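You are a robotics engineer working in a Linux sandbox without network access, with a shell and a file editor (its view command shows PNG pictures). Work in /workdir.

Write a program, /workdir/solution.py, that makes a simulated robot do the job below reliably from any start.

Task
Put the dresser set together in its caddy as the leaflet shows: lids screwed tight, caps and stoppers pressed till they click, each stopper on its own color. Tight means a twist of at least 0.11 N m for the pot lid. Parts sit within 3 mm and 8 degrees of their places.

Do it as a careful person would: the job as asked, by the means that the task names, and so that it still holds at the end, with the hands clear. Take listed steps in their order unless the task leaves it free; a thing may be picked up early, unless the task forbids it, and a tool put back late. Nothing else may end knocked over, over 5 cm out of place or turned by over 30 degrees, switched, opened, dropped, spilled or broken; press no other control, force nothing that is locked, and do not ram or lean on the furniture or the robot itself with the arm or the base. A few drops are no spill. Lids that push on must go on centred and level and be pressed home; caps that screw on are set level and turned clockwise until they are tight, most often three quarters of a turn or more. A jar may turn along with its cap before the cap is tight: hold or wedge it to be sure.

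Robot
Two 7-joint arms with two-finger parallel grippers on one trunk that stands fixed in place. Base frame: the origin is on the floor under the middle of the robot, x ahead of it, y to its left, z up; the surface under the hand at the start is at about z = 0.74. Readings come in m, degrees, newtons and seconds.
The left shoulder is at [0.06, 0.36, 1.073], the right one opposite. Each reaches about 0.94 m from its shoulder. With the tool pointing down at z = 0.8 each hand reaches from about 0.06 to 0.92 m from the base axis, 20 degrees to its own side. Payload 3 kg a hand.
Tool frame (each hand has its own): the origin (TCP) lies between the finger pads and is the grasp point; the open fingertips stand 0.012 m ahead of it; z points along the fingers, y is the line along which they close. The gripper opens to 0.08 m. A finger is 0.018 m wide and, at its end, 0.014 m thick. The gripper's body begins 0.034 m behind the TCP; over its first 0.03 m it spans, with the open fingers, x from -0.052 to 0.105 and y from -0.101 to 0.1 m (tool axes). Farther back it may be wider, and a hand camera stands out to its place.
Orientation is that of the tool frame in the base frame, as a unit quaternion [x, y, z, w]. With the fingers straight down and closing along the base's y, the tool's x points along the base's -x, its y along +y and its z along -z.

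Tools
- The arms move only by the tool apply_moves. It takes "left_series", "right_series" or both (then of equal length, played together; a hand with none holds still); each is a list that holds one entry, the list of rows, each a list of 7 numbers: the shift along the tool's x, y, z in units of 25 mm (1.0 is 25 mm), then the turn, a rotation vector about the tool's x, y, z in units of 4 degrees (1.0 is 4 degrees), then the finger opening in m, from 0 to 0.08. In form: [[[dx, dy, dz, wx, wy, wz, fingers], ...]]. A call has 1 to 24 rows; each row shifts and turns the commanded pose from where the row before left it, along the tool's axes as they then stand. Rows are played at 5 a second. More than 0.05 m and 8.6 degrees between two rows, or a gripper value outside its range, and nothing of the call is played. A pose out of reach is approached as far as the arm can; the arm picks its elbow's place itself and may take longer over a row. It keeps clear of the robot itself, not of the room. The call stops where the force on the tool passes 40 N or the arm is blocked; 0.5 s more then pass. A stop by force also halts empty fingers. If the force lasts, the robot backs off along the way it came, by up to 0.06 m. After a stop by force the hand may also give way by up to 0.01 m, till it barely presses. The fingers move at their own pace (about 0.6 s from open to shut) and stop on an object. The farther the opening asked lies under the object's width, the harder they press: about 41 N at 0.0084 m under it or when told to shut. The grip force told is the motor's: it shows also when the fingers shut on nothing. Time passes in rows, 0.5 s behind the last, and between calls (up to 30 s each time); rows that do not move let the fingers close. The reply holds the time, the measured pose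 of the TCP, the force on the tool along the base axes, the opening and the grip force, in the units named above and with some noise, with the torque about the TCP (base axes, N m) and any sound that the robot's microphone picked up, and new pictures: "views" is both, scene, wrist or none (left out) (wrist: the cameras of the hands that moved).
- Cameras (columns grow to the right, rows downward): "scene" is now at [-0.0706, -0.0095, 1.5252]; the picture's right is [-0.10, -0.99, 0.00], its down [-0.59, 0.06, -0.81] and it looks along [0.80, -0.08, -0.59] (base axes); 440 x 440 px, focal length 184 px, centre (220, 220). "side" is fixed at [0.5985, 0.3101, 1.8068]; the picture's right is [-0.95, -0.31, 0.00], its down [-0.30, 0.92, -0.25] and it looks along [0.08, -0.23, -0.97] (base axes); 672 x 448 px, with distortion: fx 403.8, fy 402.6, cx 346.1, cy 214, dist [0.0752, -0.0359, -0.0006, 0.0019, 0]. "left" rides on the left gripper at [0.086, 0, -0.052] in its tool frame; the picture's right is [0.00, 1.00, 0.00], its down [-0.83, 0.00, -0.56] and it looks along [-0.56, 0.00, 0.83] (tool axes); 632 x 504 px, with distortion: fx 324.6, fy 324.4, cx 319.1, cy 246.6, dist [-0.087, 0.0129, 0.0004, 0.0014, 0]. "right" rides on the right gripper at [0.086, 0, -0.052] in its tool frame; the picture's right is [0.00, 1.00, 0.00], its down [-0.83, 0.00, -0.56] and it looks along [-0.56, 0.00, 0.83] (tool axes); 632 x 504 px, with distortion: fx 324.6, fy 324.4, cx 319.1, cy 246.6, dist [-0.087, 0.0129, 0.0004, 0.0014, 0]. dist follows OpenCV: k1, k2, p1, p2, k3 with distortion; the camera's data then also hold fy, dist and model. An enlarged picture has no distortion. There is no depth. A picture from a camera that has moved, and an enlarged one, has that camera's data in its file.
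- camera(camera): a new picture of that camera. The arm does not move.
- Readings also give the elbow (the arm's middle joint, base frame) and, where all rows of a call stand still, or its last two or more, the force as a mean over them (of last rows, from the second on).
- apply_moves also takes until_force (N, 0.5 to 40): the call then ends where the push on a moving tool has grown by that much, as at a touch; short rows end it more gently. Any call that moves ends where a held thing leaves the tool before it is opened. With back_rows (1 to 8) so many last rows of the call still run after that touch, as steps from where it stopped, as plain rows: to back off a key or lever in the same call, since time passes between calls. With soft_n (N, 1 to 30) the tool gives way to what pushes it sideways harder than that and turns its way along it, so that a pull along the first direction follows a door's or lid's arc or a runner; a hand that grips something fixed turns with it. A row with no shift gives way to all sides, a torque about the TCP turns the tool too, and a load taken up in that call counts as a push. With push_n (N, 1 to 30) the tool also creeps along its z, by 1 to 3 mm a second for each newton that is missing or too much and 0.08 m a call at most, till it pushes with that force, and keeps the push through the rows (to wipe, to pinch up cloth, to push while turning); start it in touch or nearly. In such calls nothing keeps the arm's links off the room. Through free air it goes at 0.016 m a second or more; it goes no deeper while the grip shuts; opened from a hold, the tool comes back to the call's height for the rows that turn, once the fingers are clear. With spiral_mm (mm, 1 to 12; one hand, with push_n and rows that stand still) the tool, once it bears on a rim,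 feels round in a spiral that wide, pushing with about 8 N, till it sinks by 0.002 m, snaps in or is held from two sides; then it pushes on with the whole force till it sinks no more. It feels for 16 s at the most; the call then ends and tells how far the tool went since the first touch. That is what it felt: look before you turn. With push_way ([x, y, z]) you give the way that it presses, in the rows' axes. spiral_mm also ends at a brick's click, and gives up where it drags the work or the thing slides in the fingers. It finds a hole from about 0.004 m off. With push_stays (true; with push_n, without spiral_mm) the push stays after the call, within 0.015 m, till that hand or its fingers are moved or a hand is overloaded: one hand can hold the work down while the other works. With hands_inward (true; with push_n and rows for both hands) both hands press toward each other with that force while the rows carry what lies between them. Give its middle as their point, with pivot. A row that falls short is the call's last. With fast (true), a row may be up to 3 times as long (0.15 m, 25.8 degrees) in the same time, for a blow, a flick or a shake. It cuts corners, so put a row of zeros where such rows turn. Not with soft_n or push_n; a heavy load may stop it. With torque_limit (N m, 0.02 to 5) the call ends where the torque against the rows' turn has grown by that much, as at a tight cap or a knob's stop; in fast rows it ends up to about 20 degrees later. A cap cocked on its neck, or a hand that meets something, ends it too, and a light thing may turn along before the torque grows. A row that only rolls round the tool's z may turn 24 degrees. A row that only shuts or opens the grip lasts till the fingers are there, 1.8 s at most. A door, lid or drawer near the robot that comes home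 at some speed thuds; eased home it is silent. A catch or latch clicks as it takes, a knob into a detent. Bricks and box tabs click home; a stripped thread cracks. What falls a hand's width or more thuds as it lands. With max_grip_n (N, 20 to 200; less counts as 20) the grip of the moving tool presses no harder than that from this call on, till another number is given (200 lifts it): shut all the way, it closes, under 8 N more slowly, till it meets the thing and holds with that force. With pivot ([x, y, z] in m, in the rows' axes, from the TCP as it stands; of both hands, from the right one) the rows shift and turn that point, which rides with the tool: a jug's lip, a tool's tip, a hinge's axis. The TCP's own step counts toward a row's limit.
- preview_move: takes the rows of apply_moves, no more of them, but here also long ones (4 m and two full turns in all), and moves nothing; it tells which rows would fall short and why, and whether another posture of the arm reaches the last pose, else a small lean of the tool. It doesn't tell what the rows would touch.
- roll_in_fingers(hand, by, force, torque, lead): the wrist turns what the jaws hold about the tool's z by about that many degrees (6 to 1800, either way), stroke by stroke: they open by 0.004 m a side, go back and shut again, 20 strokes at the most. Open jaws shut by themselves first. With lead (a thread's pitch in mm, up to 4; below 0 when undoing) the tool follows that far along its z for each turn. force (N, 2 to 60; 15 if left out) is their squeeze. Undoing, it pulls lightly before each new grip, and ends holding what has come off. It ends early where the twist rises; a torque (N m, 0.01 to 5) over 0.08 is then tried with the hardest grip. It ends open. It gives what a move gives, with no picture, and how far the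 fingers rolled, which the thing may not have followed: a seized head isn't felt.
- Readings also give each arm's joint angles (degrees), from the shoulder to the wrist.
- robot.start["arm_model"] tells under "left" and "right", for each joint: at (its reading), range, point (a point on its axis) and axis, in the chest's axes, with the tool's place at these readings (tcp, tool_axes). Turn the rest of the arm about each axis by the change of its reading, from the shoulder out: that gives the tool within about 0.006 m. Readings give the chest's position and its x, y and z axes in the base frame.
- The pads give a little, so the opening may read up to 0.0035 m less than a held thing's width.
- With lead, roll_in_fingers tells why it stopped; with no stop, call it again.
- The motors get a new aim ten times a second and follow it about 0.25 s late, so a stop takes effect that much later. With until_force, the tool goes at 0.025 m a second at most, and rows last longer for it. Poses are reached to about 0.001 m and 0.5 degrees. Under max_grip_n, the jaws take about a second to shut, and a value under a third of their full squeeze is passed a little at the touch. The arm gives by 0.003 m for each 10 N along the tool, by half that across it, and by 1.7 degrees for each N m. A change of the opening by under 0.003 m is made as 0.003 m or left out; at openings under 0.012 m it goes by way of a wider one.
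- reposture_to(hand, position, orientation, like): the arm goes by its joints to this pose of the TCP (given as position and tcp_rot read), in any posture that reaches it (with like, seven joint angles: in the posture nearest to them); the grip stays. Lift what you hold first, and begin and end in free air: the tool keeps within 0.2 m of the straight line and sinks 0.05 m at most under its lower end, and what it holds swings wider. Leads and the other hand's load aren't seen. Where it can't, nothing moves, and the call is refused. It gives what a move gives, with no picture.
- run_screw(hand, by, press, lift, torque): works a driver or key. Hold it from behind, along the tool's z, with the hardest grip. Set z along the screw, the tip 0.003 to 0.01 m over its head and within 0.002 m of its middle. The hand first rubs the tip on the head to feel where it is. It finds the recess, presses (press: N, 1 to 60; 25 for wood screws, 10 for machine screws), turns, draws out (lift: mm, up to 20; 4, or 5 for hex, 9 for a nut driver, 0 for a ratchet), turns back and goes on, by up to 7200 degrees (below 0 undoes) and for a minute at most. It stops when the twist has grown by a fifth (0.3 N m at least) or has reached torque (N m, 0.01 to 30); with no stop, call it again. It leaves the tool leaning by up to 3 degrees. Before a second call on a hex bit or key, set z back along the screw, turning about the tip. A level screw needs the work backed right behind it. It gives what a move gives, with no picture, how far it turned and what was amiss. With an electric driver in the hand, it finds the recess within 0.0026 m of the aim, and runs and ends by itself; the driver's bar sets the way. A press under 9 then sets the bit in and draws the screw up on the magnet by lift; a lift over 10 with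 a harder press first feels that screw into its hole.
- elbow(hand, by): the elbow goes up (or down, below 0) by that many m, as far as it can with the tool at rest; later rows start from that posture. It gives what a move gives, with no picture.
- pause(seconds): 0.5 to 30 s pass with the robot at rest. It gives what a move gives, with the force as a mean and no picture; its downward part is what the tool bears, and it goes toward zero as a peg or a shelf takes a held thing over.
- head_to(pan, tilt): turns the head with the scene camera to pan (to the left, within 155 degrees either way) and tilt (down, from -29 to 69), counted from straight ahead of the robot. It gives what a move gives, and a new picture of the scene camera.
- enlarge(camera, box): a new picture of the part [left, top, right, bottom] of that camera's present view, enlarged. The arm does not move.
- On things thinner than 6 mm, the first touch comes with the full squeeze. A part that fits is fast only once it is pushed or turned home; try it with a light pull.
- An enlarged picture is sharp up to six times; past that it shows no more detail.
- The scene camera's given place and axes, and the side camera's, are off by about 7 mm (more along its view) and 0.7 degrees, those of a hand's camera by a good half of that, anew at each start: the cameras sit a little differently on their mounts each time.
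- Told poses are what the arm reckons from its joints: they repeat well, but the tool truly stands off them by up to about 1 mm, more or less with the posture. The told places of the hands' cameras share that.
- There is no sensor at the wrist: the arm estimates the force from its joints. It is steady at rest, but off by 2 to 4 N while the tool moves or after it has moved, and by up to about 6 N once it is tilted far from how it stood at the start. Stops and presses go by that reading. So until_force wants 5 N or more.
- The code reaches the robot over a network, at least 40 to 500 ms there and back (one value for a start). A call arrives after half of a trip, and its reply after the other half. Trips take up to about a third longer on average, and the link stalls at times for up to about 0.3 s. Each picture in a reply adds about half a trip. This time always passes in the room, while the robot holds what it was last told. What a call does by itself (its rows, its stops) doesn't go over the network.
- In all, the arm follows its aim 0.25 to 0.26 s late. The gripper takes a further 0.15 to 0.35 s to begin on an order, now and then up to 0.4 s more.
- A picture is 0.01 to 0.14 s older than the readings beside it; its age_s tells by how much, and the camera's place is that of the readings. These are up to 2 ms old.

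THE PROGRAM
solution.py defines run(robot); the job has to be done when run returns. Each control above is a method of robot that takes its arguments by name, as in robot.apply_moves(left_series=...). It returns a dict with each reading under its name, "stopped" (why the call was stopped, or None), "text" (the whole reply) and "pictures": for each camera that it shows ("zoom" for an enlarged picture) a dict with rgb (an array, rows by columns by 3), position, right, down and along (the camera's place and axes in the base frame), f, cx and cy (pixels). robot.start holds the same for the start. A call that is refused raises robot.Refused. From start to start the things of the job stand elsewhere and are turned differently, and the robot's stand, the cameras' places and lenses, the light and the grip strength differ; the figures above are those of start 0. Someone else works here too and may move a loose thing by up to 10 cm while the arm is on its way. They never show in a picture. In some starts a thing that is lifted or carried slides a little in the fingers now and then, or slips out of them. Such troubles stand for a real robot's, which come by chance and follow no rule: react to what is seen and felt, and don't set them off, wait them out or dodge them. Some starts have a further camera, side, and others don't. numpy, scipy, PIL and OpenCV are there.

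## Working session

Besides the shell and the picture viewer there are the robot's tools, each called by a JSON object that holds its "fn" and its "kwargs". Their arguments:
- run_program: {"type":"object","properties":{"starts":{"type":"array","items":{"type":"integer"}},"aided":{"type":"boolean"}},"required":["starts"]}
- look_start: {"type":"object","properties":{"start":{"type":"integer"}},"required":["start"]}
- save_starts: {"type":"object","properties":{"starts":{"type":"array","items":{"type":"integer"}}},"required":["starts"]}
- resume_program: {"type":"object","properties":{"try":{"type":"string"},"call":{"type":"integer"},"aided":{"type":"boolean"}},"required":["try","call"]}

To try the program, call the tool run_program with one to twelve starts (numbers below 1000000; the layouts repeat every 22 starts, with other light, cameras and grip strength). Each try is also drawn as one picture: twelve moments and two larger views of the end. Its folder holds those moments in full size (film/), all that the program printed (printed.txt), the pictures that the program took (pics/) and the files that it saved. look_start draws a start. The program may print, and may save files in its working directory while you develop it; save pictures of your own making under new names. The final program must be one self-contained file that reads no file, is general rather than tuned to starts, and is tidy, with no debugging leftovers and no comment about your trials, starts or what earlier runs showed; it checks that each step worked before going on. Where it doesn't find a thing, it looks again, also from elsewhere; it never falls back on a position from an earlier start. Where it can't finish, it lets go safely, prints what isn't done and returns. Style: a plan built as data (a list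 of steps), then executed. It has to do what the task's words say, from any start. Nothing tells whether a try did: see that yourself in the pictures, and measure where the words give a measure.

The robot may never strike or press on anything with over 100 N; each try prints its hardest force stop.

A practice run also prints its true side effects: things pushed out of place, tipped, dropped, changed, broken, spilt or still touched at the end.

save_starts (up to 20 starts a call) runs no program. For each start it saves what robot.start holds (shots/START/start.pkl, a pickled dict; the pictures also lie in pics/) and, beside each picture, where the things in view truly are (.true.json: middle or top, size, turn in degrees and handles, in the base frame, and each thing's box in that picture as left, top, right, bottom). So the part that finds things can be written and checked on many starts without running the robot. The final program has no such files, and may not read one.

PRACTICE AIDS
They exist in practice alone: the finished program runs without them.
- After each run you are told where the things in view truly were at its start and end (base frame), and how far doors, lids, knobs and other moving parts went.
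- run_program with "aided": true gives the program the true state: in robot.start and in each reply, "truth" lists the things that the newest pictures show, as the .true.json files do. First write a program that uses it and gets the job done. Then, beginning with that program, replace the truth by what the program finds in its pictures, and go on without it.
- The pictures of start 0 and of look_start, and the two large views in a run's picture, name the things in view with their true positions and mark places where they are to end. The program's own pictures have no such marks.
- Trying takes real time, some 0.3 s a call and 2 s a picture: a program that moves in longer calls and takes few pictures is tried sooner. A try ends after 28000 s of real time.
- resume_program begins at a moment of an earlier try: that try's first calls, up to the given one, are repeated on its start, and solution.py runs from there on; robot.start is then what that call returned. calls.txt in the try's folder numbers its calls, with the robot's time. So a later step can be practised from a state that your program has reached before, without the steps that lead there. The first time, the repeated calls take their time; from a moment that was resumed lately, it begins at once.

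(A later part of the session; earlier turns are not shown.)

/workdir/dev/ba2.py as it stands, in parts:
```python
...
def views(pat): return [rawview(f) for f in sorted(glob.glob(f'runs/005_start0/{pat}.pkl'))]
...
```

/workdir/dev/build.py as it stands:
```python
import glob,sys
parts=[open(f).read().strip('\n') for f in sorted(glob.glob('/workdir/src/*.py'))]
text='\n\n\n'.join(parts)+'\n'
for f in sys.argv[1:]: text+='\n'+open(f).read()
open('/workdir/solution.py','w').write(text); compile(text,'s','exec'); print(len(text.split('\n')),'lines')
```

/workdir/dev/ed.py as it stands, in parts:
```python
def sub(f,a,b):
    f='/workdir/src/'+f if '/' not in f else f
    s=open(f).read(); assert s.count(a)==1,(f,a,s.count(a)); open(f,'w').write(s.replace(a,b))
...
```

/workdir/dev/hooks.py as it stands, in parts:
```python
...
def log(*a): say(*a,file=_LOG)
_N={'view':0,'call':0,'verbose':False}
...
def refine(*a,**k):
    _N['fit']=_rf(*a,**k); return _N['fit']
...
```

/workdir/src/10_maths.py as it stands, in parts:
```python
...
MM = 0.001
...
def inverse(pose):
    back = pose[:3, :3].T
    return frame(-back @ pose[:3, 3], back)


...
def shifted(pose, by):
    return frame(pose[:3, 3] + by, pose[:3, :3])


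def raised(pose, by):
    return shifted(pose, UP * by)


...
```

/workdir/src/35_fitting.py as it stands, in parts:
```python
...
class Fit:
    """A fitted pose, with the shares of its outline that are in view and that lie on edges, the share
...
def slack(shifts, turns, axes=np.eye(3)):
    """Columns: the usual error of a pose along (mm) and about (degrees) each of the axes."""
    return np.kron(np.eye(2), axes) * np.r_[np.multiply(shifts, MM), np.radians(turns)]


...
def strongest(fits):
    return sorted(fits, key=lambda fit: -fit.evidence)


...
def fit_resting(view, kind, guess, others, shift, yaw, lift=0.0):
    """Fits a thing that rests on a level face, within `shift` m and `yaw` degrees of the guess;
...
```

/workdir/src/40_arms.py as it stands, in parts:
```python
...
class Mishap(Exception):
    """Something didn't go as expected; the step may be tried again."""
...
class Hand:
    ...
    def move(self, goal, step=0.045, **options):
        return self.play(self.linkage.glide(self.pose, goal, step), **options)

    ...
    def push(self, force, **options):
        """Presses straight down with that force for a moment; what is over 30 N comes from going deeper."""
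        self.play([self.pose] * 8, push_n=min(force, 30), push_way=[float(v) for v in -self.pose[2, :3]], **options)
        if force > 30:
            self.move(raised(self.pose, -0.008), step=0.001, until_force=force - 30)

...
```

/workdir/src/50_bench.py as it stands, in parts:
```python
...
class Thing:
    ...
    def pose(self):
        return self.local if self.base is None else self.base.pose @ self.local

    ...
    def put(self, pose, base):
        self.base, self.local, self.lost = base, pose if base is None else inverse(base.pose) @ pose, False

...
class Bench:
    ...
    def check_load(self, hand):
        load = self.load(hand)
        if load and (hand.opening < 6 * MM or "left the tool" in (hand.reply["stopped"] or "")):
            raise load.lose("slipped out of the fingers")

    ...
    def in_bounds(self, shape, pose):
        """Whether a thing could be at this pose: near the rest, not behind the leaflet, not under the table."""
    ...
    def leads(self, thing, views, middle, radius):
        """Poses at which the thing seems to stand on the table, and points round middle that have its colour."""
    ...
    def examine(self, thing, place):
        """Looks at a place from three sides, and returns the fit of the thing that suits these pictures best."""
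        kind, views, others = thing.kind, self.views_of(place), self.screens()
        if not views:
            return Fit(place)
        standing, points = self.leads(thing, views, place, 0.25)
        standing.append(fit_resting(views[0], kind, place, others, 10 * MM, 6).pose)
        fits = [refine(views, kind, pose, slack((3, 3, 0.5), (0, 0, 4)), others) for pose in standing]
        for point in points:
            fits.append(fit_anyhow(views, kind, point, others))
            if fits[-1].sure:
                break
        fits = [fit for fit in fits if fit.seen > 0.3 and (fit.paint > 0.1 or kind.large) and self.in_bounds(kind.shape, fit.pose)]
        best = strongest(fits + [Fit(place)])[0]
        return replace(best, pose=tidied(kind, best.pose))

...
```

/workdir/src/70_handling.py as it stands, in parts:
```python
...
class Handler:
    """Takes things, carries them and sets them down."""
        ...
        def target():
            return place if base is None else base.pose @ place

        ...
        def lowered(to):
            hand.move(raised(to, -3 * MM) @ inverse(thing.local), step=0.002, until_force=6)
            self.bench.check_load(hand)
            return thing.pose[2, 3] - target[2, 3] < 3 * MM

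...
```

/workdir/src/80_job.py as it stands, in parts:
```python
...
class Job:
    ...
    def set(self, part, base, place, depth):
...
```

```bash
cd /workdir && cat src/70_handling.py src/80_job.py; cat dev/hooks.py dev/drops.py dev/bias.py dev/sum.py
```

```text
# ----------------------------------------------------------------- handling


class Handler:
    """Takes things, carries them and sets them down."""

    def __init__(self, bench):
        self.bench = bench

    def approach(self, thing, hand, grasp, opening):
        """Brings the hand to just above the thing, looking at it on the way; returns the tool's pose for the grasp."""
        bench = self.bench
        clear = carry(thing.pose, thing.shape.skin)[:, 2].max() + FINGERTIP + 10 * MM

        def above(height):
            tool = thing.pose @ grasp.tool
            return raised(tool, max(height - tool[2, 3], 8 * MM))

        view = bench.look_from(hand, above(max(CRUISE, clear + 0.03)), opening)
        bench.confirm(view, thing)
        bench.review(view, thing)
        hand.move(above(clear), step=0.015)
        bench.confirm(hand.view(), thing)
        return thing.pose @ grasp.tool

    def grip(self, thing, hand, grasp, squeeze=GENTLE_GRIP):
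        goal = self.approach(thing, hand, grasp, grasp.width + SPARE_OPENING)
        if hand.move(goal, step=0.005, until_force=8):
            raise Mishap(f"the fingers met something on their way to the {thing.name}")
        hand.set_fingers(0.0, squeeze)
        if not grasp.width - 5 * MM < hand.opening < grasp.width + 2 * MM:
            raise Mishap(f"the fingers didn't close on the {thing.name}")

    def take(self, thing, hand, grasp):
        self.grip(thing, hand, grasp)
        thing.put(thing.pose, hand)
        thing.grip = thing.local = shifted(thing.local, -carry(thing.local, thing.shape.middle) * (0, 1, 0))
        hand.move(raised(hand.pose, 0.02), step=0.007)
        self.bench.check_load(hand)

    def hover(self, thing, goal, base, depth):
        """Brings a held thing to just over the goal, and lines it up with base by sight; returns the goal as seen."""
        bench, hand = self.bench, thing.base
        place = goal if base is None else inverse(base.pose) @ goal

        def target():
            return place if base is None else base.pose @ place

        def measure(view):
            bench.inspect(hand, view)
            if base is not None:
                bench.confirm(view, base)

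        measure(bench.look_from(hand, raised(target(), depth + 0.025) @ inverse(thing.local)))
        tool = target() @ inverse(thing.local)
        if hand.linkage.posture(tool).spare < 0 or bench.room().hand_gaps(hand, tool, hand.opening).min() < -0.5 * MM:
            raise Mishap(f"the {thing.name} can't be set down as it is held")
        for _ in range(3):
            stopped = hand.move(raised(target(), depth + 0.005) @ inverse(thing.local), step=0.005, until_force=8)
            bench.check_load(hand)
            if stopped:
                raise Mishap(f"the {thing.name} met something over its place")
            measure(hand.view())
            if offset_between(thing.pose, target()) < (2 if base is None else 0.6) * MM:
                break
        return target()

    def set_down(self, thing, goal, base=None, depth=0.0):
        """Lowers a held thing till it touches, feels for the way in if it bears on a rim,
        and lets go if it has got to the goal."""
        hand, target = thing.base, self.hover(thing, goal, base, depth)

        def lowered(to):
            hand.move(raised(to, -3 * MM) @ inverse(thing.local), step=0.002, until_force=6)
            self.bench.check_load(hand)
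            return thing.pose[2, 3] - target[2, 3] < 3 * MM

        if not lowered(target):
            if base is not None:
                hand.push(8, spiral_mm=3)
            if base is None or not lowered(raised(thing.pose, target[2, 3] - thing.pose[2, 3])):
                raise Mishap(f"the {thing.name} stuck on its way down")
        thing.put(target, base)
        self.withdraw(hand)

    def withdraw(self, hand):
        """Opens a hand that carries nothing, and raises it clear of the things."""
        if not self.bench.load(hand) and hand.fingers < hand.opening - 2 * MM:
            hand.set_fingers(hand.opening + SPARE_OPENING)
        if hand.pose[2, 3] < CRUISE + 0.03:
            hand.move(raised(hand.pose, 0.055), step=0.015)
            self.bench.check_load(hand)

    def bring(self, thing, base, place, depth):
        """Carries the thing, by way of the table if need be, to its place on base; returns the hand that did it."""
        for _ in range(6):
            route, last = plan_route(self.bench, thing, base.pose @ place)
            if route.hand is None:
                for hand in self.bench.hands:
                    self.put_aside(hand)
                raise thing.lose("is out of the hands' reach")
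            if thing.base is not route.hand:
                self.take(thing, route.hand, route.grasp)
            if last:
                self.set_down(thing, route.goal, base, depth)
                return route.hand
            self.set_down(thing, route.goal)
        raise Mishap(f"the {thing.name} gets no nearer to its place")

    def put_aside(self, hand):
        """Lowers what the hand holds by touch onto the nearest bare table, and lets go; it has to be measured anew."""
        thing = self.bench.load(hand)
        if thing is None:
            return
        with contextlib.suppress(Mishap):
            for spot in free_spots(self.bench, thing, [(thing.pose[:3, 3], 0.0)], 1):
                foot = np.r_[carry(thing.pose, thing.shape.middle)[:2], lowest(thing.shape, thing.pose)]
                self.bench.go(hand, shifted(hand.pose, spot + 0.03 * UP - foot))
        hand.move(raised(hand.pose, TABLE - 0.02 - lowest(thing.shape, thing.pose)), step=0.003, until_force=6)
        thing.lose("was put aside")
        self.withdraw(hand)

    def handiest(self, thing, options):
        """The best hand, and the best of the options, for working on a thing where it is."""
        route = best_route(self.bench.room(thing), self.bench.hands, options, thing.pose, [thing.pose])
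        if route.hand is None:
            raise Mishap(f"no hand gets at the {thing.name}")
        return route.hand, route.grasp
# ------------------------------------------------------------------ the job


@dataclass(frozen=True)
class Step:
    """After the action, the part is at `place` in the frame of base, `depth` deep in or over it (mm)."""
    action: str
    part: str
    base: str
    place: tuple
    depth: float = 0


def into_pocket(part, pocket):
    return [Step("set", part, "caddy", (*POCKETS[pocket][:2], 8), 15)]


def onto(action, part, base, loose, home, depth):
    return [Step("set", part, base, (0, 0, loose), depth), Step(action, part, base, (0, 0, home))]


SIDES = ("left", "right")
PLAN = list(itertools.chain(
    *(into_pocket(f"{side} pot", f"{side} pot") for side in SIDES),
    *(onto("screw", f"{side} lid", f"{side} pot", 35, 30, 5) for side in SIDES),
    *(into_pocket(f"{colour} bottle", colour) for colour in ("green", "blue", "pink")),
    *(onto("press", f"{colour} stopper", f"{colour} bottle", 62, 60, 9) for colour in ("green", "blue", "pink")),
    *(into_pocket(f"{side} lipstick", f"{side} lipstick") for side in SIDES),
    *(onto("press", f"{side} cap", f"{side} lipstick", 30, 28.4, 29) for side in SIDES)))

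TRIES = 8
TWIST = 0.2
PUSHES = (12, 18, 24, 30, 36)


class Job:
    """Carries out the plan's steps. Each action raises a Mishap unless its check shows that it worked."""

    def __init__(self, robot):
        self.robot, self.bench = robot, Bench(robot)
        self.handler = Handler(self.bench)
        self.done, self.clicked = set(), set()

    def set(self, part, base, place, depth):
        self.clicked.discard(part)
        clicks = {hand: hand.clicks for hand in self.bench.hands}
        hand = self.handler.bring(part, base, place, depth)
        if hand.clicks > clicks[hand]:
            self.clicked.add(part)
        try:
            self.bench.check_seat(hand.view(), part)
        except Mishap:
            # A thing may cling to a finger; shutting the fingers shows that.
            hand.set_fingers(0.0)
            if hand.opening > 6 * MM:
                part.put(hand.pose @ part.grip, hand)
            raise

    def screw(self, part, base, place, _):
        hand, grasp = self.handler.handiest(part, [grasp for grasp in grasps(part.kind) if grasp.cost == 0])
        self.handler.grip(part, hand, grasp, FULL_GRIP)
        hand.screw(720, 0.08)
        # Short turns from here on, so that the caddy can't be swung round.
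        tight = any(hand.screw(25, TWIST) for _ in range(3)) and hand.screw(15, TWIST)
        self.handler.withdraw(hand)
        part.put(base.pose @ place, base)
        self.bench.check_seat(hand.view(), part)
        if not tight:
            raise Mishap(f"the {part.name} isn't tight")

    def press(self, part, base, place, _):
        hand, grasp = self.handler.handiest(part, fingertips_on(part.kind))
        goal, clicks = self.handler.approach(part, hand, grasp, 0.0), hand.clicks
        hand.move(raised(goal, -4 * MM), step=0.002, until_force=6)
        for force in PUSHES:
            hand.push(force)
            if hand.clicks > clicks or part in self.clicked:
                self.clicked.add(part)
                part.put(base.pose @ place, base)
                break
        self.handler.withdraw(hand)
        self.bench.check_seat(hand.view(), part)
        if part not in self.clicked:
            raise Mishap(f"the {part.name} didn't click")

    def pending(self):
        """The steps still to do, among them those of a part that has left its place."""
        things = self.bench.things
        self.done = {step for step in self.done if things[step.part].base is things[step.base]}
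        return [step for step in PLAN if step not in self.done]

    def next_step(self):
        self.bench.search()
        step, things = self.pending()[0], self.bench.things
        action = getattr(self, step.action)
        action(things[step.part], things[step.base], frame(np.multiply(step.place, MM)), step.depth * MM)
        self.done.add(step)

    def attempt(self, work):
        """Does the work. After a mishap it gets the hands clear and tries again, now and then with a fresh grasp."""
        for count in range(1, TRIES + 1):
            try:
                return work()
            except (Mishap, self.robot.Refused):
                if count == TRIES:
                    raise
            for hand in self.bench.hands:
                with contextlib.suppress(Mishap):
                    self.handler.withdraw(hand)
                    if count % 3 == 0:
                        self.handler.put_aside(hand)

    def finish(self):
        """Leaves the hands empty and clear."""
        for hand in self.bench.hands:
            with contextlib.suppress(Mishap, self.robot.Refused):
                self.handler.withdraw(hand)
                self.handler.put_aside(hand)
                self.bench.park(hand)


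def run(robot):
    job = Job(robot)
    try:
        job.attempt(job.bench.survey)
        while job.pending():
            job.attempt(job.next_step)
    except (Mishap, robot.Refused) as trouble:
        print(f"Stopped: {trouble}")
    job.finish()
    for step in job.pending():
        print(f"Not done: {step.action} the {step.part}")

# ======================= development hooks =======================
import pickle as _pk, time as _time
np.set_printoptions(suppress=True,precision=2,linewidth=200)
_LOG=open('log.txt','w',buffering=1); say=print
def log(*a): say(*a,file=_LOG)
_N={'view':0,'call':0,'verbose':False}
def _desc(p): return f"({p[0,3]*1e3:.1f},{p[1,3]*1e3:.1f},{p[2,3]*1e3:.1f}|{yaw_of(p):.1f},{lean_of(p):.1f})"
def _fd(f): return f"seen {f.seen:.2f} edges {f.edges:.2f} paint {f.paint:.2f}"
_view=Hand.view
def _v(self):
    v=_view(self); _N['view']+=1; v.n=_N['view']
    pic=dict(self.reply['pictures'][self.side]); cv2.imwrite(f"v{v.n:03d}.png",pic.pop('rgb')[:,:,::-1])
    b=_N.get('bench')
    state={n:(t.pose, getattr(t.base,'name',None) or getattr(t.base,'side',None),t.lost) for n,t in b.things.items() if t.local is not None} if b else None
    _pk.dump(dict(pic=pic,tool=v.tool,mount=self.mount,opening=self.opening,grey=v.grey,side=self.side,truth=self.reply.get('truth'),state=state),open(f"v{v.n:03d}.pkl",'wb'))
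    log(f"    view {v.n} {self.side} call {_N['call']} t={self.reply['time']} tool {_desc(self.pose)}")
    return v
Hand.view=_v
_note=Hand.note
def _n(self,reply):
    r=_note(self,reply); _N['call']+= 'arm_model' not in reply; _N['t']=reply['time']
    ex=[l for l in reply['text'].split('\n') if l and not l.startswith(('time','left_','right_','chest','head pan','stops so far','pictures','It is shown')) and 'joints allow' not in l] if 'arm_model' not in reply else []
    if ex or _N.get('verbose'): log(f"    [{_N['call']}] t={reply['time']} {self.side} {_desc(self.pose)} F{self.force} T{self.torque*10}e-1 g{self.opening*1e3:.1f}/{reply[self.side+'_grasp_force']} j7 {self.roll} el {np.array(reply[self.side+'_elbow'])*100}",[e.replace("the force on the tool changed by as much as was asked; the commanded pose now lies on the row's line, as far along as the tool got","UF")[:330] for e in ex])
    return r
Hand.note=_n
_binit=Bench.__init__
def _bi(self,robot):
    _binit(self,robot); _N['bench']=self
Bench.__init__=_bi
_cal=Hand.calibrate
def _c(self,views,poses):
    r=_cal(self,views,poses); d=inverse(self.told_mount)@self.mount
    log('  calibrated',self.side,len(views),'views; mount',(self.mount-self.told_mount)[:3,3]*1e3,np.degrees(rotation_between(self.told_mount,self.mount)),'bias',round(self.bias[2]*1e3,2),'err',round(r[1],2),'caddy',_desc(r[0]))
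    return r
Hand.calibrate=_c
_mi=Mishap.__init__
def _m(self,*a):
    log('  MISHAP',f"[{_N['call']}] v{_N['view']}",*a); _mi(self,*a)
Mishap.__init__=_m
def _dump(b):
    for n,t in b.things.items(): log('   ',n,_desc(t.pose) if t.local is not None else None,'LOST' if t.lost else '')
_follow=Bench.follow
def _f(self,view,thing,*a,**k):
    p=thing.pose; _N['fit']=None
    try: return _follow(self,view,thing,*a,**k)
    finally: log(f"      follow {thing.name}",f"d={(thing.pose-p)[:3,3]*1e3} -> {_desc(thing.pose)} {_fd(_N['fit'])}" if _N['fit'] else 'unseen')
Bench.follow=_f
_rf=refine
def refine(*a,**k):
    _N['fit']=_rf(*a,**k); return _N['fit']
_ho=Bench.check_seat
def _h(self,view,thing):
    base=thing.base
    try: return _ho(self,view,thing)
    finally: log(f"  HEIGHT {thing.name} {_desc(inverse(base.pose)@_N['fit'].pose)} {_fd(_N['fit'])}" if _N['fit'] else '  HEIGHT none')
Bench.check_seat=_h
_ts=Bench.take_stock
def _t(self,view):
    m=self.missing(); t0=_time.process_time(); _ts(self,view)
    if any(t.local is None for t in m) or len(m)>len(self.missing()): log(f"  STOCK v{view.n} {_time.process_time()-t0:.1f}s",[f"{t.name}{_desc(t.pose)}" for t in m if not t.lost and t.base is not self.board],'missing',[t.name for t in self.missing()])
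Bench.take_stock=_t
_ex=Bench.examine
def _e(self,thing,guess):
    t0=_time.process_time(); n=_N['view']; f=_ex(self,thing,guess)
    log(f"  EXAMINE {thing.name} v{n+1} at {_desc(guess)} -> {_desc(f.pose)} {_fd(f)} {_time.process_time()-t0:.1f}s"); return f
Bench.examine=_e
_fh=fit_held
def fit_held(view,kind,grip):
    tool=view.tool; f=_fh(view,kind,grip); g=inverse(tool)@f.pose; d=(carry(g,kind.shape.middle)-carry(grip,kind.shape.middle))*1e3; r=np.degrees(rotation_between(grip,g))
    log(f"      held d={d} rot={r} -> {_desc(f.pose)} {_fd(f)}",'SLID' if np.abs(d).max()>3 or np.abs(r).max()>4 else ''); return f
_pr=plan_route
def plan_route(bench,thing,target):
    t0=_time.process_time(); r,last=_pr(bench,thing,target)
    if r.hand is None: log(f"  ROUTE {thing.name} none {_time.process_time()-t0:.1f}s"); return r,last
    log(f"  ROUTE {thing.name} {r.hand.side} cost {r.cost:.1f} h {r.grasp.tool[2,3]*1e3:.0f} w {r.grasp.width*1e3:.1f} pick {_desc(thing.pose@r.grasp.tool)} place {_desc(r.goal@r.grasp.tool)} goal {_desc(r.goal)} last {last} {_time.process_time()-t0:.1f}s"); return r,last
_hv=Handler.hover
def _hov(self,*a,**k):
    _N['target']=_hv(self,*a,**k); _N['thing']=a[0]; return _N['target']
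Handler.hover=_hov
_mv=Hand.move
def _mov(self,*a,**k):
    r=_mv(self,*a,**k)
    if _N.get('target') is not None:
        t=_N['thing']; log(f"  LOWERED {t.name} d={(t.pose-_N['target'])[:3,3]*1e3} F={self.force}",'touch' if r else 'NO TOUCH'); _N['target']=None
    return r
Hand.move=_mov
def _wrap(name):
    f=getattr(Job,name)
    def g(self,part,*a):
        _N['verbose']=True; log(f"===== {name} {part.name} [{_N['call']}] t={_N['t']}"); return f(self,part,*a)
    setattr(Job,name,g)
for _x in ('set','screw','press'): _wrap(_x)
_run=run
def run(robot):
    try: _run(robot)
    finally: log('END',_N['call'],'calls',_N['view'],'views t',_N.get('t')); _dump(_N['bench'])
# ======================= forced drops (development only) =======================
_SEED,_P=1,0.5
_ONLY=None
_go=Bench.go
def _g(self,hand,goal,views="none"):
    load=self.load(hand)
    if load and load.name not in _N['met']:
        _N['met'].add(load.name); rng=np.random.default_rng([_SEED,_N['key'],sum(map(ord,load.name))])
        if rng.random()<_P and (_ONLY is None or any(k in load.name for k in _ONLY)):
            way=self.way(hand,goal); k=int(rng.uniform(.2,.85)*len(way)); rows=[]; way=(way+[goal]*4)[:k+4]
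            for i,(a,b) in enumerate(zip([hand.pose]+way,way)):
                st=inverse(a)@b; rows.append([float(v) for v in (*st[:3,3]/.025,*Rotation.from_matrix(st[:3,:3]).as_rotvec(degrees=True)/4,0.0 if i<k else min(.08,hand.opening+.006))])
            while rows:
                hand.note(hand.robot.apply_moves(**{f"{hand.side}_series":[rows[:24]]},views="none")); rows=rows[24:]
            hand.fingers=0.0; log('  FORCED DROP',load.name,_desc(load.pose)); raise load.lose("slipped out of the fingers")
    return _go(self,hand,goal,views)
Bench.go=_g
TRIES=4
def _run(robot):
    _N['met']=set(); _N['key']=int(abs(robot.start['left_position'][1])*1e4)
    job=Job(robot); job.attempt(job.bench.survey)
    while job.pending():
        try: job.attempt(job.next_step)
        except (Mishap,robot.Refused) as e:
            part=job.pending()[0].part; print('GAVE UP',part,e); log('  GAVE UP',part,e); job.finish()
            gone={part}|{t.name for t in job.bench.missing()}
            PLAN[:]=[s for s in PLAN if s.part not in gone and s.base not in gone]
            for t in job.bench.missing():
                if 'reach' in str(e) and t.name==part: t.lost=False
                else: t.kind=LEAFLET
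    job.finish()

_hv2=Handler.hover
def _hb(self,thing,goal,base,depth):
    t=_hv2(self,thing,goal,base,depth)
    if base is not None and thing.name not in _N.setdefault('biased',set()):
        _N['biased'].add(thing.name); a=len(_N['biased'])*2.4; d=np.array([math.cos(a),math.sin(a),0])*2.2*MM
        _N['target']=None; thing.base.move(shifted(thing.base.pose,d)); t=shifted(t,d); _N['target']=t; log('  BIASED',d*1e3)
    return t
Handler.hover=_hb
import sys,glob,re,os
V=os.environ.get('V')
for d in sorted(sum((glob.glob(f'/workdir/runs/{a}*') for a in sys.argv[1:]),[])):
    if not os.path.exists(d+'/log.txt'): continue
    L=open(d+'/log.txt').read().split('\n'); print('##',os.path.basename(d),open(d+'/printed.txt').read().strip().replace('\n','; ')[:200])
    snaps=[];rolls=[];step='';lean=[]
    for l in L:
        if l.startswith('====='): step=l[6:].split(' [')[0]
        if 'MISHAP' in l or 'SLID' in l or 'GAVE UP' in l or (V and ('EXAMINE' in l or ('ROUTE' in l and (',0.0) last True' not in l or 'none' in l)))): print('  ',l.strip()[:190] if V else step+' | '+l.strip()[:150])
        if 'heard' in l:
            if 'snap' in l: snaps.append(step[0]+re.search(r'F\[.*?(-?[\d.]+) *\]',l).group(1))
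            else: print('  ',step,'|',l.strip()[:12],l[l.index('heard'):][:80])
        if re.search(r'rolled: (-?\d+)',l): rolls.append(re.search(r'rolled: (-?\d+)',l).group(1)+('t' if 'rose' in l else '?' if 'stopped' in l else ''))
        if 'ROUTE' in l and 'last False' in l: lean.append(step[4:])
        if l.startswith('END'): print('  ',l,'snaps',*snaps,'rolls',*rolls,'relays',lean)
```

```bash
cd /workdir && grep -n "" runs/019_start2/log.txt | sed -n '1,175p' | cut -c1-330 | grep -v "^[0-9]*:    \[[0-9]*\].*\[\]$" | sed -n '20,120p'
```

```text
20:  ROUTE left pot left cost 4.5 h 28 w 44.0 pick (743.2,361.2,768.0|-166.1,180.0) place (728.7,79.1,776.0|170.6,180.0) goal (728.7,79.1,748.0|-9.4,0.0) last True 0.1s
22:    view 15 left call 21 t=78.9 tool (741.6,361.2,874.7|-166.4,179.8)
23:      follow left pot d=[-0.51 -0.15  0.  ] -> (742.7,361.0,740.0|14.7,0.0) seen 1.00 edges 0.82 paint 0.51
24:      follow right pot d=[-1.25  0.1   0.  ] -> (723.5,227.1,740.0|-17.4,0.0) seen 1.00 edges 0.93 paint 0.31
25:      follow green bottle d=[-0.57  0.11  0.  ] -> (791.4,215.1,740.0|118.6,0.0) seen 1.00 edges 0.93 paint 0.77
26:      follow blue bottle unseen
29:    view 16 left call 23 t=82.2 tool (742.8,360.2,801.1|-165.0,179.9)
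30:      follow left pot d=[0.8  0.15 0.  ] -> (743.5,361.2,740.0|14.6,0.0) seen 1.00 edges 0.92 paint 0.48
35:    view 17 left call 27 t=91.5 tool (731.3,79.8,816.3|170.8,179.9)
36:      held d=[ 0.2   0.31 -0.42] rot=[-0.05  0.29  0.13] -> (730.7,80.2,788.4|-9.1,0.4) seen 0.87 edges 0.89 paint 0.32 
37:      follow caddy d=[-0.2   0.18 -0.16] -> (749.1,-17.3,739.8|-99.4,0.0) seen 0.49 edges 0.99 paint 0.82
40:    view 18 left call 29 t=94.7 tool (728.9,78.6,796.0|170.3,179.5)
41:      held d=[ 0.14  0.29 -0.4 ] rot=[-0.01  0.25  0.17] -> (728.6,79.0,768.1|-9.6,0.1) seen 0.87 edges 0.89 paint 0.32 
42:      follow caddy d=[ 0.2  -0.5   0.15] -> (749.3,-17.8,740.0|-99.4,0.0) seen 0.41 edges 0.95 paint 0.75
44:  BIASED [-1.62  1.49  0.  ]
45:    [31] t=97.9 left (728.1,79.7,790.3|170.4,179.5) F[ 2.8 -0.5  3.7] T[-0.3  1.7  0.1]e-1 g43.9/17.2 j7 29.9 el [ 36.48  31.9  118.29] ['stopped in row 6 (left hand): UF']
46:  LOWERED left pot d=[ 0.63 -0.25 14.4 ] F=[ 2.8 -0.5  3.7] touch
47:    [32] t=101.0 left (728.1,78.4,776.0|170.5,179.7) F[0.9 2.8 3.5] T[-3.3  1.   0.4]e-1 g43.9/17.4 j7 30.0 el [ 36.8   31.51 117.29] ['the left tool went since the first touch: [-0.0003, -0.0012, -0.0134]', 'stopped in row 8 (left hand): it sank and bears again, or is held from two sides; the commanded pose is now the measur
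48:    [33] t=102.6 left (728.2,78.3,776.0|170.5,179.7) F[1.2 2.7 1.8] T[-3.6  1.   0.4]e-1 g43.9/17.6 j7 30.0 el [ 36.8   31.51 117.29] ['stopped in row 2 (left hand): UF']
52:    view 19 left call 36 t=106.5 tool (728.2,78.6,830.7|170.5,179.7)
53:      follow caddy d=[-0.94  0.77 -0.03] -> (748.4,-17.0,740.0|-99.2,0.0) seen 0.65 edges 0.99 paint 0.81
54:  MISHAP [36] v19 the left pot isn't in its place
55:  HEIGHT left pot (-91.6,-35.8,8.0|89.8,0.0) seen 0.84 edges 0.84 paint 0.52
59:    view 20 left call 39 t=114.2 tool (667.4,84.3,978.5|-179.9,180.0)
62:    view 21 left call 41 t=120.9 tool (712.9,77.9,985.3|0.1,162.1)
64:    view 22 left call 42 t=124.4 tool (728.2,68.4,986.1|89.6,162.0)
65:  EXAMINE left pot v20 at (725.9,81.0,748.0|-9.2,0.0) -> (727.4,78.9,747.6|-9.7,0.0) seen 0.84 edges 0.78 paint 0.43 4.7s
66:===== set left pot [42] t=124.4
67:  ROUTE left pot left cost 9.6 h 28 w 44.0 pick (727.4,78.9,775.6|80.3,180.0) place (727.6,79.6,776.0|80.8,180.0) goal (727.6,79.6,748.0|-9.2,0.0) last True 0.2s
69:    view 23 left call 43 t=131.3 tool (727.9,79.3,874.6|80.3,179.8)
70:      follow caddy d=[ 0.15  0.35 -0.41] -> (748.5,-16.7,739.6|-99.2,0.0) seen 0.79 edges 0.97 paint 0.59
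71:      follow left pot d=[ 0.15 -0.16  0.  ] -> (727.7,79.1,747.2|-9.7,0.0) seen 0.84 edges 0.84 paint 0.32
72:      follow right pot unseen
73:      follow green bottle unseen
74:      follow pink bottle unseen
77:    view 24 left call 45 t=134.7 tool (728.3,79.2,808.4|80.3,179.7)
78:      follow caddy d=[-0.08 -0.81  0.46] -> (748.4,-17.5,740.0|-99.2,0.0) seen 0.76 edges 0.83 paint 0.46
79:      follow left pot d=[-0.06 -0.33  0.  ] -> (727.6,77.9,747.7|-9.7,0.0) seen 0.83 edges 0.95 paint 0.09
84:    view 25 left call 49 t=142.0 tool (727.7,80.1,816.3|80.9,179.8)
85:      held d=[ 0.55  0.23 -0.43] rot=[ 0.07  0.36 -0.09] -> (727.9,80.1,788.6|-9.1,0.4) seen 0.87 edges 0.96 paint 0.01 
86:      follow caddy d=[ 0.03  0.01 -0.09] -> (748.5,-17.5,739.9|-99.3,0.0) seen 0.66 edges 0.90 paint 0.52
89:    view 26 left call 51 t=145.2 tool (727.9,79.9,795.6|80.9,179.7)
90:      held d=[ 0.5   0.25 -0.4 ] rot=[0.01 0.32 0.01] -> (728.1,79.5,767.9|-9.2,0.3) seen 0.87 edges 0.96 paint 0.02 
91:      follow caddy d=[ 0.34 -0.1   0.23] -> (748.8,-17.6,740.2|-99.2,0.0) seen 0.68 edges 0.64 paint 0.41
93:  LOWERED left pot d=[ 0.92 -0.19  0.17] F=[-0.2  0.8  6.4] NO TOUCH
97:    view 27 left call 55 t=153.1 tool (727.7,79.4,827.6|80.9,179.7)
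98:      follow caddy d=[-0.08  0.14 -0.16] -> (748.7,-17.4,740.0|-99.2,0.0) seen 0.76 edges 0.99 paint 0.51
99:  HEIGHT left pot (-92.2,-35.2,7.9|90.0,0.0) seen 0.83 edges 0.87 paint 0.14
100:===== set right pot [55] t=153.1
101:  ROUTE right pot left cost 8.6 h 28 w 44.0 pick (723.5,227.1,768.0|162.6,180.0) place (698.4,-102.5,776.0|170.8,180.0) goal (698.4,-102.5,748.0|-9.2,0.0) last True 0.2s
103:    view 28 left call 56 t=157.3 tool (723.9,227.0,875.7|162.6,179.4)
104:      follow right pot d=[0.83 0.3  0.  ] -> (724.3,227.4,740.0|-17.4,0.0) seen 1.00 edges 0.82 paint 0.68
105:      follow green bottle d=[0.84 0.05 0.  ] -> (792.2,215.1,740.0|119.3,0.0) seen 1.00 edges 0.95 paint 0.87
106:      follow pink bottle unseen
109:    view 29 left call 58 t=160.4 tool (724.1,227.7,801.0|162.5,179.7)
110:      follow right pot d=[ 0.33 -0.37  0.  ] -> (724.6,227.0,740.0|-17.4,0.0) seen 1.00 edges 0.91 paint 0.25
115:    view 30 left call 62 t=169.8 tool (698.6,-103.0,816.3|170.4,179.9)
116:      held d=[ 0.01  0.2  -0.22] rot=[0.05 0.39 0.09] -> (698.7,-102.9,788.5|-9.6,0.3) seen 0.87 edges 0.91 paint 0.14 
117:      follow caddy d=[0.3  0.68 0.13] -> (749.0,-16.8,740.1|-99.2,0.0) seen 0.43 edges 0.98 paint 0.81
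120:    view 31 left call 64 t=172.9 tool (698.3,-101.6,795.7|170.9,179.4)
121:      held d=[-0.04  0.2  -0.21] rot=[0.02 0.31 0.12] -> (698.6,-101.3,767.9|-9.1,0.2) seen 0.87 edges 0.89 paint 0.09 
122:      follow caddy d=[ 0.1  -0.07  0.09] -> (749.1,-16.8,740.2|-99.3,0.0) seen 0.38 edges 0.96 paint 0.75
124:  BIASED [ 0.19 -2.19  0.  ]
125:    [66] t=176.2 left (698.6,-103.4,788.8|170.9,179.5) F[ 3.3  0.8 -0.4] T[-1.1  3.7 -1.1]e-1 g43.9/16.8 j7 36.2 el [ 34.2   19.81 109.99] ['stopped in row 6 (left hand): UF']
126:  LOWERED right pot d=[ 0.06  0.8  12.8 ] F=[ 3.3  0.8 -0.4] touch
127:    [67] t=183.8 left (691.6,-109.3,775.8|171.6,179.5) F[ 3.9 -3.8  6.9] T[-2.5  1.9 -1.3]e-1 g43.9/16.7 j7 37.6 el [ 34.11  19.59 109.8 ] ['the left tool went since the first touch: [-0.0073, -0.0056, -0.0005]']
132:    view 32 left call 71 t=189.3 tool (690.8,-105.9,822.6|171.6,179.3)
133:      follow caddy d=[-6.34 -6.99  0.01] -> (742.8,-23.8,740.2|-99.5,0.0) seen 0.57 edges 0.29 paint 0.77
134:  HEIGHT right pot (92.6,-36.0,7.7|90.9,0.0) seen 0.83 edges 0.87 paint 0.38
135:===== set left lid [71] t=189.3
136:  ROUTE left lid right cost 3.4 h 18 w 42.9 pick (811.5,-275.0,758.0|-135.0,166.0) place (722.4,73.3,801.2|-99.5,166.0) goal (722.4,73.3,783.2|35.5,0.0) last True 0.2s
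139:    view 33 right call 73 t=198.7 tool (811.9,-274.6,874.8|-134.8,166.1)
140:      follow left lid d=[-0.3  -0.56  0.  ] -> (811.2,-275.6,740.0|0.0,0.0) seen 1.00 edges 0.92 paint 0.88
141:      follow right lid unseen
144:    view 34 right call 75 t=202.1 tool (811.4,-275.7,778.4|-135.2,165.9)
145:      follow left lid d=[0.36 0.54 0.  ] -> (811.6,-275.0,740.0|0.0,0.0) seen 1.00 edges 0.86 paint 0.82
150:    view 35 right call 79 t=211.3 tool (723.4,73.2,830.9|-99.6,165.9)
151:      held d=[ 0.1   0.08 -0.9 ] rot=[ 0.15 -1.13 -0.04] -> (723.4,73.7,814.4|35.1,1.6) seen 0.74 edges 0.96 paint 0.62 
152:      follow caddy d=[ 0.01 -1.13  0.17] -> (742.8,-24.9,740.4|-99.1,0.0) seen 0.35 edges 0.99 paint 0.78
153:      follow left pot d=[0.9  0.33 0.  ] -> (722.6,72.4,748.4|-9.2,0.0) seen 0.83 edges 0.87 paint 0.08
156:    view 36 right call 81 t=214.5 tool (722.6,72.7,810.5|-99.1,167.8)
157:      held d=[ 0.08  0.05 -0.91] rot=[ 0.12 -1.13 -0.03] -> (722.5,72.7,794.0|35.7,0.3) seen 0.74 edges 0.94 paint 0.56 
158:      follow caddy d=[ 0.01  0.35 -0.14] -> (742.8,-24.6,740.3|-99.1,0.0) seen 0.34 edges 0.97 paint 0.78
159:      follow left pot d=[0.01 0.27 0.  ] -> (722.6,73.0,748.2|-9.1,0.0) seen 0.40 edges 0.95 paint 0.07
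161:  BIASED [1.34 1.75 0.  ]
162:    [83] t=218.1 right (724.3,74.5,803.9|-98.9,167.4) F[-1.1 -1.3  0.2] T[ 1.7 -0.7  0.3]e-1 g41.8/16.8 j7 -42.2 el [ 36.11 -24.8  113.3 ] ['stopped in row 7 (right hand): UF']
163:  LOWERED left lid d=[ 0.28 -0.18  4.15] F=[-1.1 -1.3  0.2] touch
164:    [84] t=222.2 right (722.1,73.9,795.3|-99.0,166.9) F[-0.5  0.9  1.9] T[-1.9 -1.  -0.7]e-1 g41.8/17.0 j7 -42.1 el [ 36.19 -25.01 113.21] ['the right tool went since the first touch: [-0.0024, -0.0012, -0.0075]', 'stopped in row 8 (right hand): it sank and bears again, or is held from two sides; the commanded pose is now th
169:    view 37 right call 88 t=227.2 tool (722.5,73.8,852.1|-99.0,166.9)
170:      follow caddy d=[0.34 0.03 0.01] -> (743.1,-24.6,740.3|-99.2,0.0) seen 0.35 edges 0.92 paint 0.83
171:      follow left pot unseen
172:  MISHAP [88] v37 the left lid isn't in its place
173:  HEIGHT left lid (-0.8,-0.6,34.7|45.0,0.0) seen 1.00 edges 0.97 paint 0.79
```

```bash
cd /workdir && grep -n -B6 -A6 "spiral\|felt" runs/019_start2/log.txt | cut -c1-420 | head -70; cat dev/crop.py dev/t_any.py dev/show.py
```

```text
exec(open('/workdir/dev/lib.py').read())
# crop.py run n1,n2:x,y,z ...
ims=[]; Z=float(os.environ.get('Z',2.5))
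for a in sys.argv[2:]:
    ns,p=a.split(':'); p=np.array(p.split(','),float)*MM
    for n in ns.split(','):
        v=loadview(sys.argv[1],int(n)); im=overlay(v,[],Z,220,at=p); cv2.putText(im,n,(3,14),0,.5,(0,255,255)); ims.append(im)
sheet(ims,6)
exec(open('/workdir/dev/show.py').read().split("if __name__")[0])
# t_any.py "run:first view:name" ...  replays Bench.examine on recorded views
class R: pass
_r=R(); _r.start=pickle.load(open('/workdir/shots/0/start.pkl','rb'))
def bench_at(v):
    b=Bench(_r)
    for n,(p,base,lost) in v.d['state'].items():
        b.things[n].put(p,None); b.things[n].lost=lost
    return b
_fa=fit_anyhow
def fit_anyhow(*a):
    t0=time.time(); f=_fa(*a)
    if os.environ.get('V'): print('     any',a[2]*1e3,fdesc(f),f'ev {f.evidence:.0f} {time.time()-t0:.1f}s')
    return f
if __name__=='__main__':
    ims=[]
    for a in sys.argv[1:]:
        run,n,name=a.split(':'); V=[loadview(run,int(k)) for k in (n.split(',') if ',' in n else range(int(n),int(n)+3))]; b=bench_at(V[-1]); t=b.things[name]; t.lost=True
        b.views_of=lambda p:V; t0=time.time(); place=t.pose
        mid=V[0].on_plane([V[0].centre-(0,39)],TABLE)[0]
        if np.linalg.norm(mid[:2]-place[:2,3])>.12: place=frame(mid)
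        f=b.examine(t,place); print(a,fdesc(f),f'ev {f.evidence:.0f} {time.time()-t0:.1f}s',flush=True)
        for v in V[:3]:
            im=overlay(v,[(t.shape,f.pose)],float(os.environ.get('Z',2.2)),200,b.screens()); cv2.putText(im,n,(3,14),0,.5,(0,255,255)); ims.append(im)
    sheet(ims,6 if len(ims)>3 else 3)
exec(open('/workdir/dev/lib.py').read())
# usage: show.py run  n:name[,name] ...   overlays the state saved with the NEXT view if name ends with +
KINDS={'caddy':CADDY,'board':BOARD,'pot':POT,'lid':LID,'lipstick':LIPSTICK,'cap':CAP}
def kind_of(n): return KINDS.get(n.split()[-1]) or (BOTTLES if 'bottle' in n else STOPPERS)[n.split()[0]]
if __name__=='__main__':
    run=sys.argv[1]; ims=[]; zoom=float(os.environ.get('Z',3))
    for a in sys.argv[2:]:
        n,names=a.split(':'); v=loadview(run,int(n)); st=v.d['state']
        items=[(kind_of(x).shape,st[x][0]) for x in names.split(',')]
        if os.environ.get('G'): v.rgb=(255*(v.rgb/255.)**float(os.environ['G'])).astype(np.uint8)
        if os.environ.get('RAW'): im=overlay(v,[],zoom,400,at=carry(items[0][1],items[0][0].middle))
        else: im=overlay(v,items,zoom,400)
        cv2.putText(im,a,(3,14),0,.5,(0,255,255)); ims.append(im)
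    sheet(ims,min(3,len(ims)))
```

```bash
cd /workdir && cat dev/ed.py && cat > /tmp/e1.py <<'EOF'
exec(open('/workdir/dev/ed.py').read())
sub('50_bench','''        standing, points = self.leads(thing, views, place, 0.25)
        standing.append(fit_resting(views[0], kind, place, others, 10 * MM, 6).pose)
        fits = [refine(views, kind, pose, slack((3, 3, 0.5), (0, 0, 4)), others) for pose in standing]
''','''        level = slack((3, 3, 1), (0, 0, 4))
        unmoved = refine(views, kind, fit_resting(views[0], kind, place, others, 10 * MM, 6).pose, level, others)
        standing, points = self.leads(thing, views, place, 0.25)
        fits = [refine(views, kind, pose, level, others) for pose in standing]
''')
sub('50_bench','''        fits = [fit for fit in fits if fit.seen > 0.3 and (fit.paint > 0.1 or kind.large) and self.in_bounds(kind.shape, fit.pose)]
        best = strongest(fits + [Fit(place)])[0]
''','''        fits = [fit for fit in fits if fit.paint > 0.1] + [unmoved] * int(unmoved.edges > 0.65)
        best = strongest([fit for fit in fits if fit.seen > 0.3 and self.in_bounds(kind.shape, fit.pose)] + [Fit(place)])[0]
''')
sub('70_handling','''        def lowered(to):
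            hand.move(raised(to, -3 * MM) @ inverse(thing.local), step=0.002, until_force=6)
            self.bench.check_load(hand)
            return thing.pose[2, 3] - target[2, 3] < 3 * MM

        if not lowered(target):
            if base is not None:
                hand.push(8, spiral_mm=3)
            if base is None or not lowered(raised(thing.pose, target[2, 3] - thing.pose[2, 3])):
                raise Mishap(f"the {thing.name} stuck on its way down")
''','''        def is_down():
            self.bench.check_load(hand)
            return thing.pose[2, 3] - target[2, 3] < 3 * MM

        hand.move(raised(target, -3 * MM) @ inverse(thing.local), step=0.002, until_force=6)
        for feeling in ({}, {"spiral_mm": 3}) if base is not None else ():
            if not is_down():
                hand.push(8, **feeling)
                hand.move(raised(hand.pose, min(target[2, 3] - 3 * MM - thing.pose[2, 3], -MM)), step=0.002, until_force=6)
        if not is_down():
            raise Mishap(f"the {thing.name} stuck on its way down")
''')
EOF
python /tmp/e1.py
cat > dev/bias.py <<'EOF'

_hv2=Handler.hover
def _hb(self,thing,goal,base,depth):
    t=_hv2(self,thing,goal,base,depth)
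    if base is not None and thing.name not in _N.setdefault('biased',set()):
        _N['biased'].add(thing.name); a=len(_N['biased'])*2.4; d=np.array([math.cos(a),math.sin(a),0])*2.2*MM
        _N['target']=None; h=thing.base; thing.put(shifted(thing.pose,-d),h); h.move(shifted(h.pose,d)); _N['target']=t; log('  BIASED',d*1e3)
    return t
Handler.hover=_hb
EOF
python dev/build.py dev/hooks.py dev/bias.py && V=1 python dev/t_any.py "019:38:left lid" "019:20:left pot"
```

```text
def sub(f,a,b):
    f='/workdir/src/'+f if '/' not in f else f
    s=open(f).read(); assert s.count(a)==1,(f,a,s.count(a)); open(f,'w').write(s.replace(a,b))
def cut(f,a,b,new):
    """replace from the start of a up to (not including) b; b None = end of file"""
    f='/workdir/src/'+f if '/' not in f else f
    s=open(f).read(); assert s.count(a)==1,(f,a,s.count(a)); i=s.index(a); j=len(s) if b is None else s.index(b,i+1)
    open(f,'w').write(s[:i]+new+s[j:])
1859 linesTraceback (most recent call last):
  File "/tmp/e1.py", line 2, in <module>
    sub('50_bench','''        standing, points = self.leads(thing, views, place, 0.25)
    ~~~^^^^^^^^^^^^^^^^^^^^^^^^^^^^^^^^^^^^^^^^^^^^^^^^^^^^^^^^^^^^^^^^^^^^^^^^^^^^^^^
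            standing.append(fit_resting(views[0], kind, place, others, 10 * MM, 6).pose)
            ^^^^^^^^^^^^^^^^^^^^^^^^^^^^^^^^^^^^^^^^^^^^^^^^^^^^^^^^^^^^^^^^^^^^^^^^^^^^
    ...<4 lines>...
            fits = [refine(views, kind, pose, level, others) for pose in standing]
            ^^^^^^^^^^^^^^^^^^^^^^^^^^^^^^^^^^^^^^^^^^^^^^^^^^^^^^^^^^^^^^^^^^^^^^
    ''')
    ^^^^
  File "<string>", line 3, in sub
FileNotFoundError: [Errno 2] No such file or directory: '/workdir/src/50_bench'
Traceback (most recent call last):
  File "/workdir/dev/t_any.py", line 18, in <module>
    run,n,name=a.split(':'); V=[loadview(run,int(k)) for k in (n.split(',') if ',' in n else range(int(n),int(n)+3))]; b=bench_at(V[-1]); t=b.things[name]; t.lost=True
                                ~~~~~~~~^^^^^^^^^^^^
  File "<string>", line 5, in loadview
FileNotFoundError: [Errno 2] No such file or directory: '/workdir/runs/019/v038.pkl'
```

```bash
cd /workdir && sed -i "s/sub('50_bench'/sub('50_bench.py'/; s/sub('70_handling'/sub('70_handling.py'/" /tmp/e1.py && python /tmp/e1.py && python dev/build.py dev/hooks.py dev/bias.py && V=1 python dev/t_any.py "019_start2:38:left lid" "019_start2:20:left pot"; cat dev/lib.py
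```

```text
1861 lines
019_start2:38:left lid (722.1,73.4,782.7|0.0,0.0) seen 1.00 edges 0.74 paint 0.69 ev 139 0.5s
     any [713.85  74.92 779.67] (727.4,78.8,747.5|80.4,0.1) seen 0.81 edges 0.78 paint 0.43 ev 169 3.0s
019_start2:20:left pot (727.4,78.9,747.6|-9.6,0.0) seen 0.84 edges 0.78 paint 0.43 ev 175 4.4s
import pickle, glob, sys, time, os, json
for f in sorted(glob.glob('/workdir/src/*.py')): exec(compile(open(f).read(),f,'exec'))
np.set_printoptions(suppress=True,precision=2,linewidth=200)
def loadview(run,n):
    d=pickle.load(open(f'/workdir/runs/{run}/v{n:03d}.pkl','rb')); pic=dict(d['pic'],rgb=cv2.imread(f'/workdir/runs/{run}/v{n:03d}.png')[:,:,::-1].copy())
    v=View(pic,d['tool'],d['mount'],fingers_at(round(d['opening']/MM)),d['grey']); v.d=d; return v
def desc(p): return f"({p[0,3]*1e3:.1f},{p[1,3]*1e3:.1f},{p[2,3]*1e3:.1f}|{yaw_of(p):.1f},{lean_of(p):.1f})"
def fdesc(f): return f"{desc(f.pose)} seen {f.seen:.2f} edges {f.edges:.2f} paint {f.paint:.2f}"
def overlay(v,items,zoom=4,size=300,others=(),at=None):
    c=v.pixels(carry(items[0][1],items[0][0].middle) if at is None else at); o=c-size/2/zoom
    M=np.array([[zoom,0,-o[0]*zoom],[0,zoom,-o[1]*zoom]]); im=cv2.warpAffine(v.rgb[:,:,::-1],M,(size,size),flags=cv2.INTER_CUBIC)
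    for sh,P in items:
        ol=Outline(v,sh,P,others)
        if not len(ol): continue
        off,w=ol.matches(1.8)
        for p,a,b in zip(ol.pixels,off,w):
            q=(p-o)*zoom; cv2.circle(im,(int(round(q[0])),int(round(q[1]))),1,(0,255,0) if abs(a)<1 and b>.1 else (0,0,255),-1)
    return im
def sheet(ims,cols,out='/workdir/view/a.png'):
    ims=ims+[ims[0]*0]*(-len(ims)%cols); cv2.imwrite(out,np.vstack([np.hstack(ims[i:i+cols]) for i in range(0,len(ims),cols)]))
```

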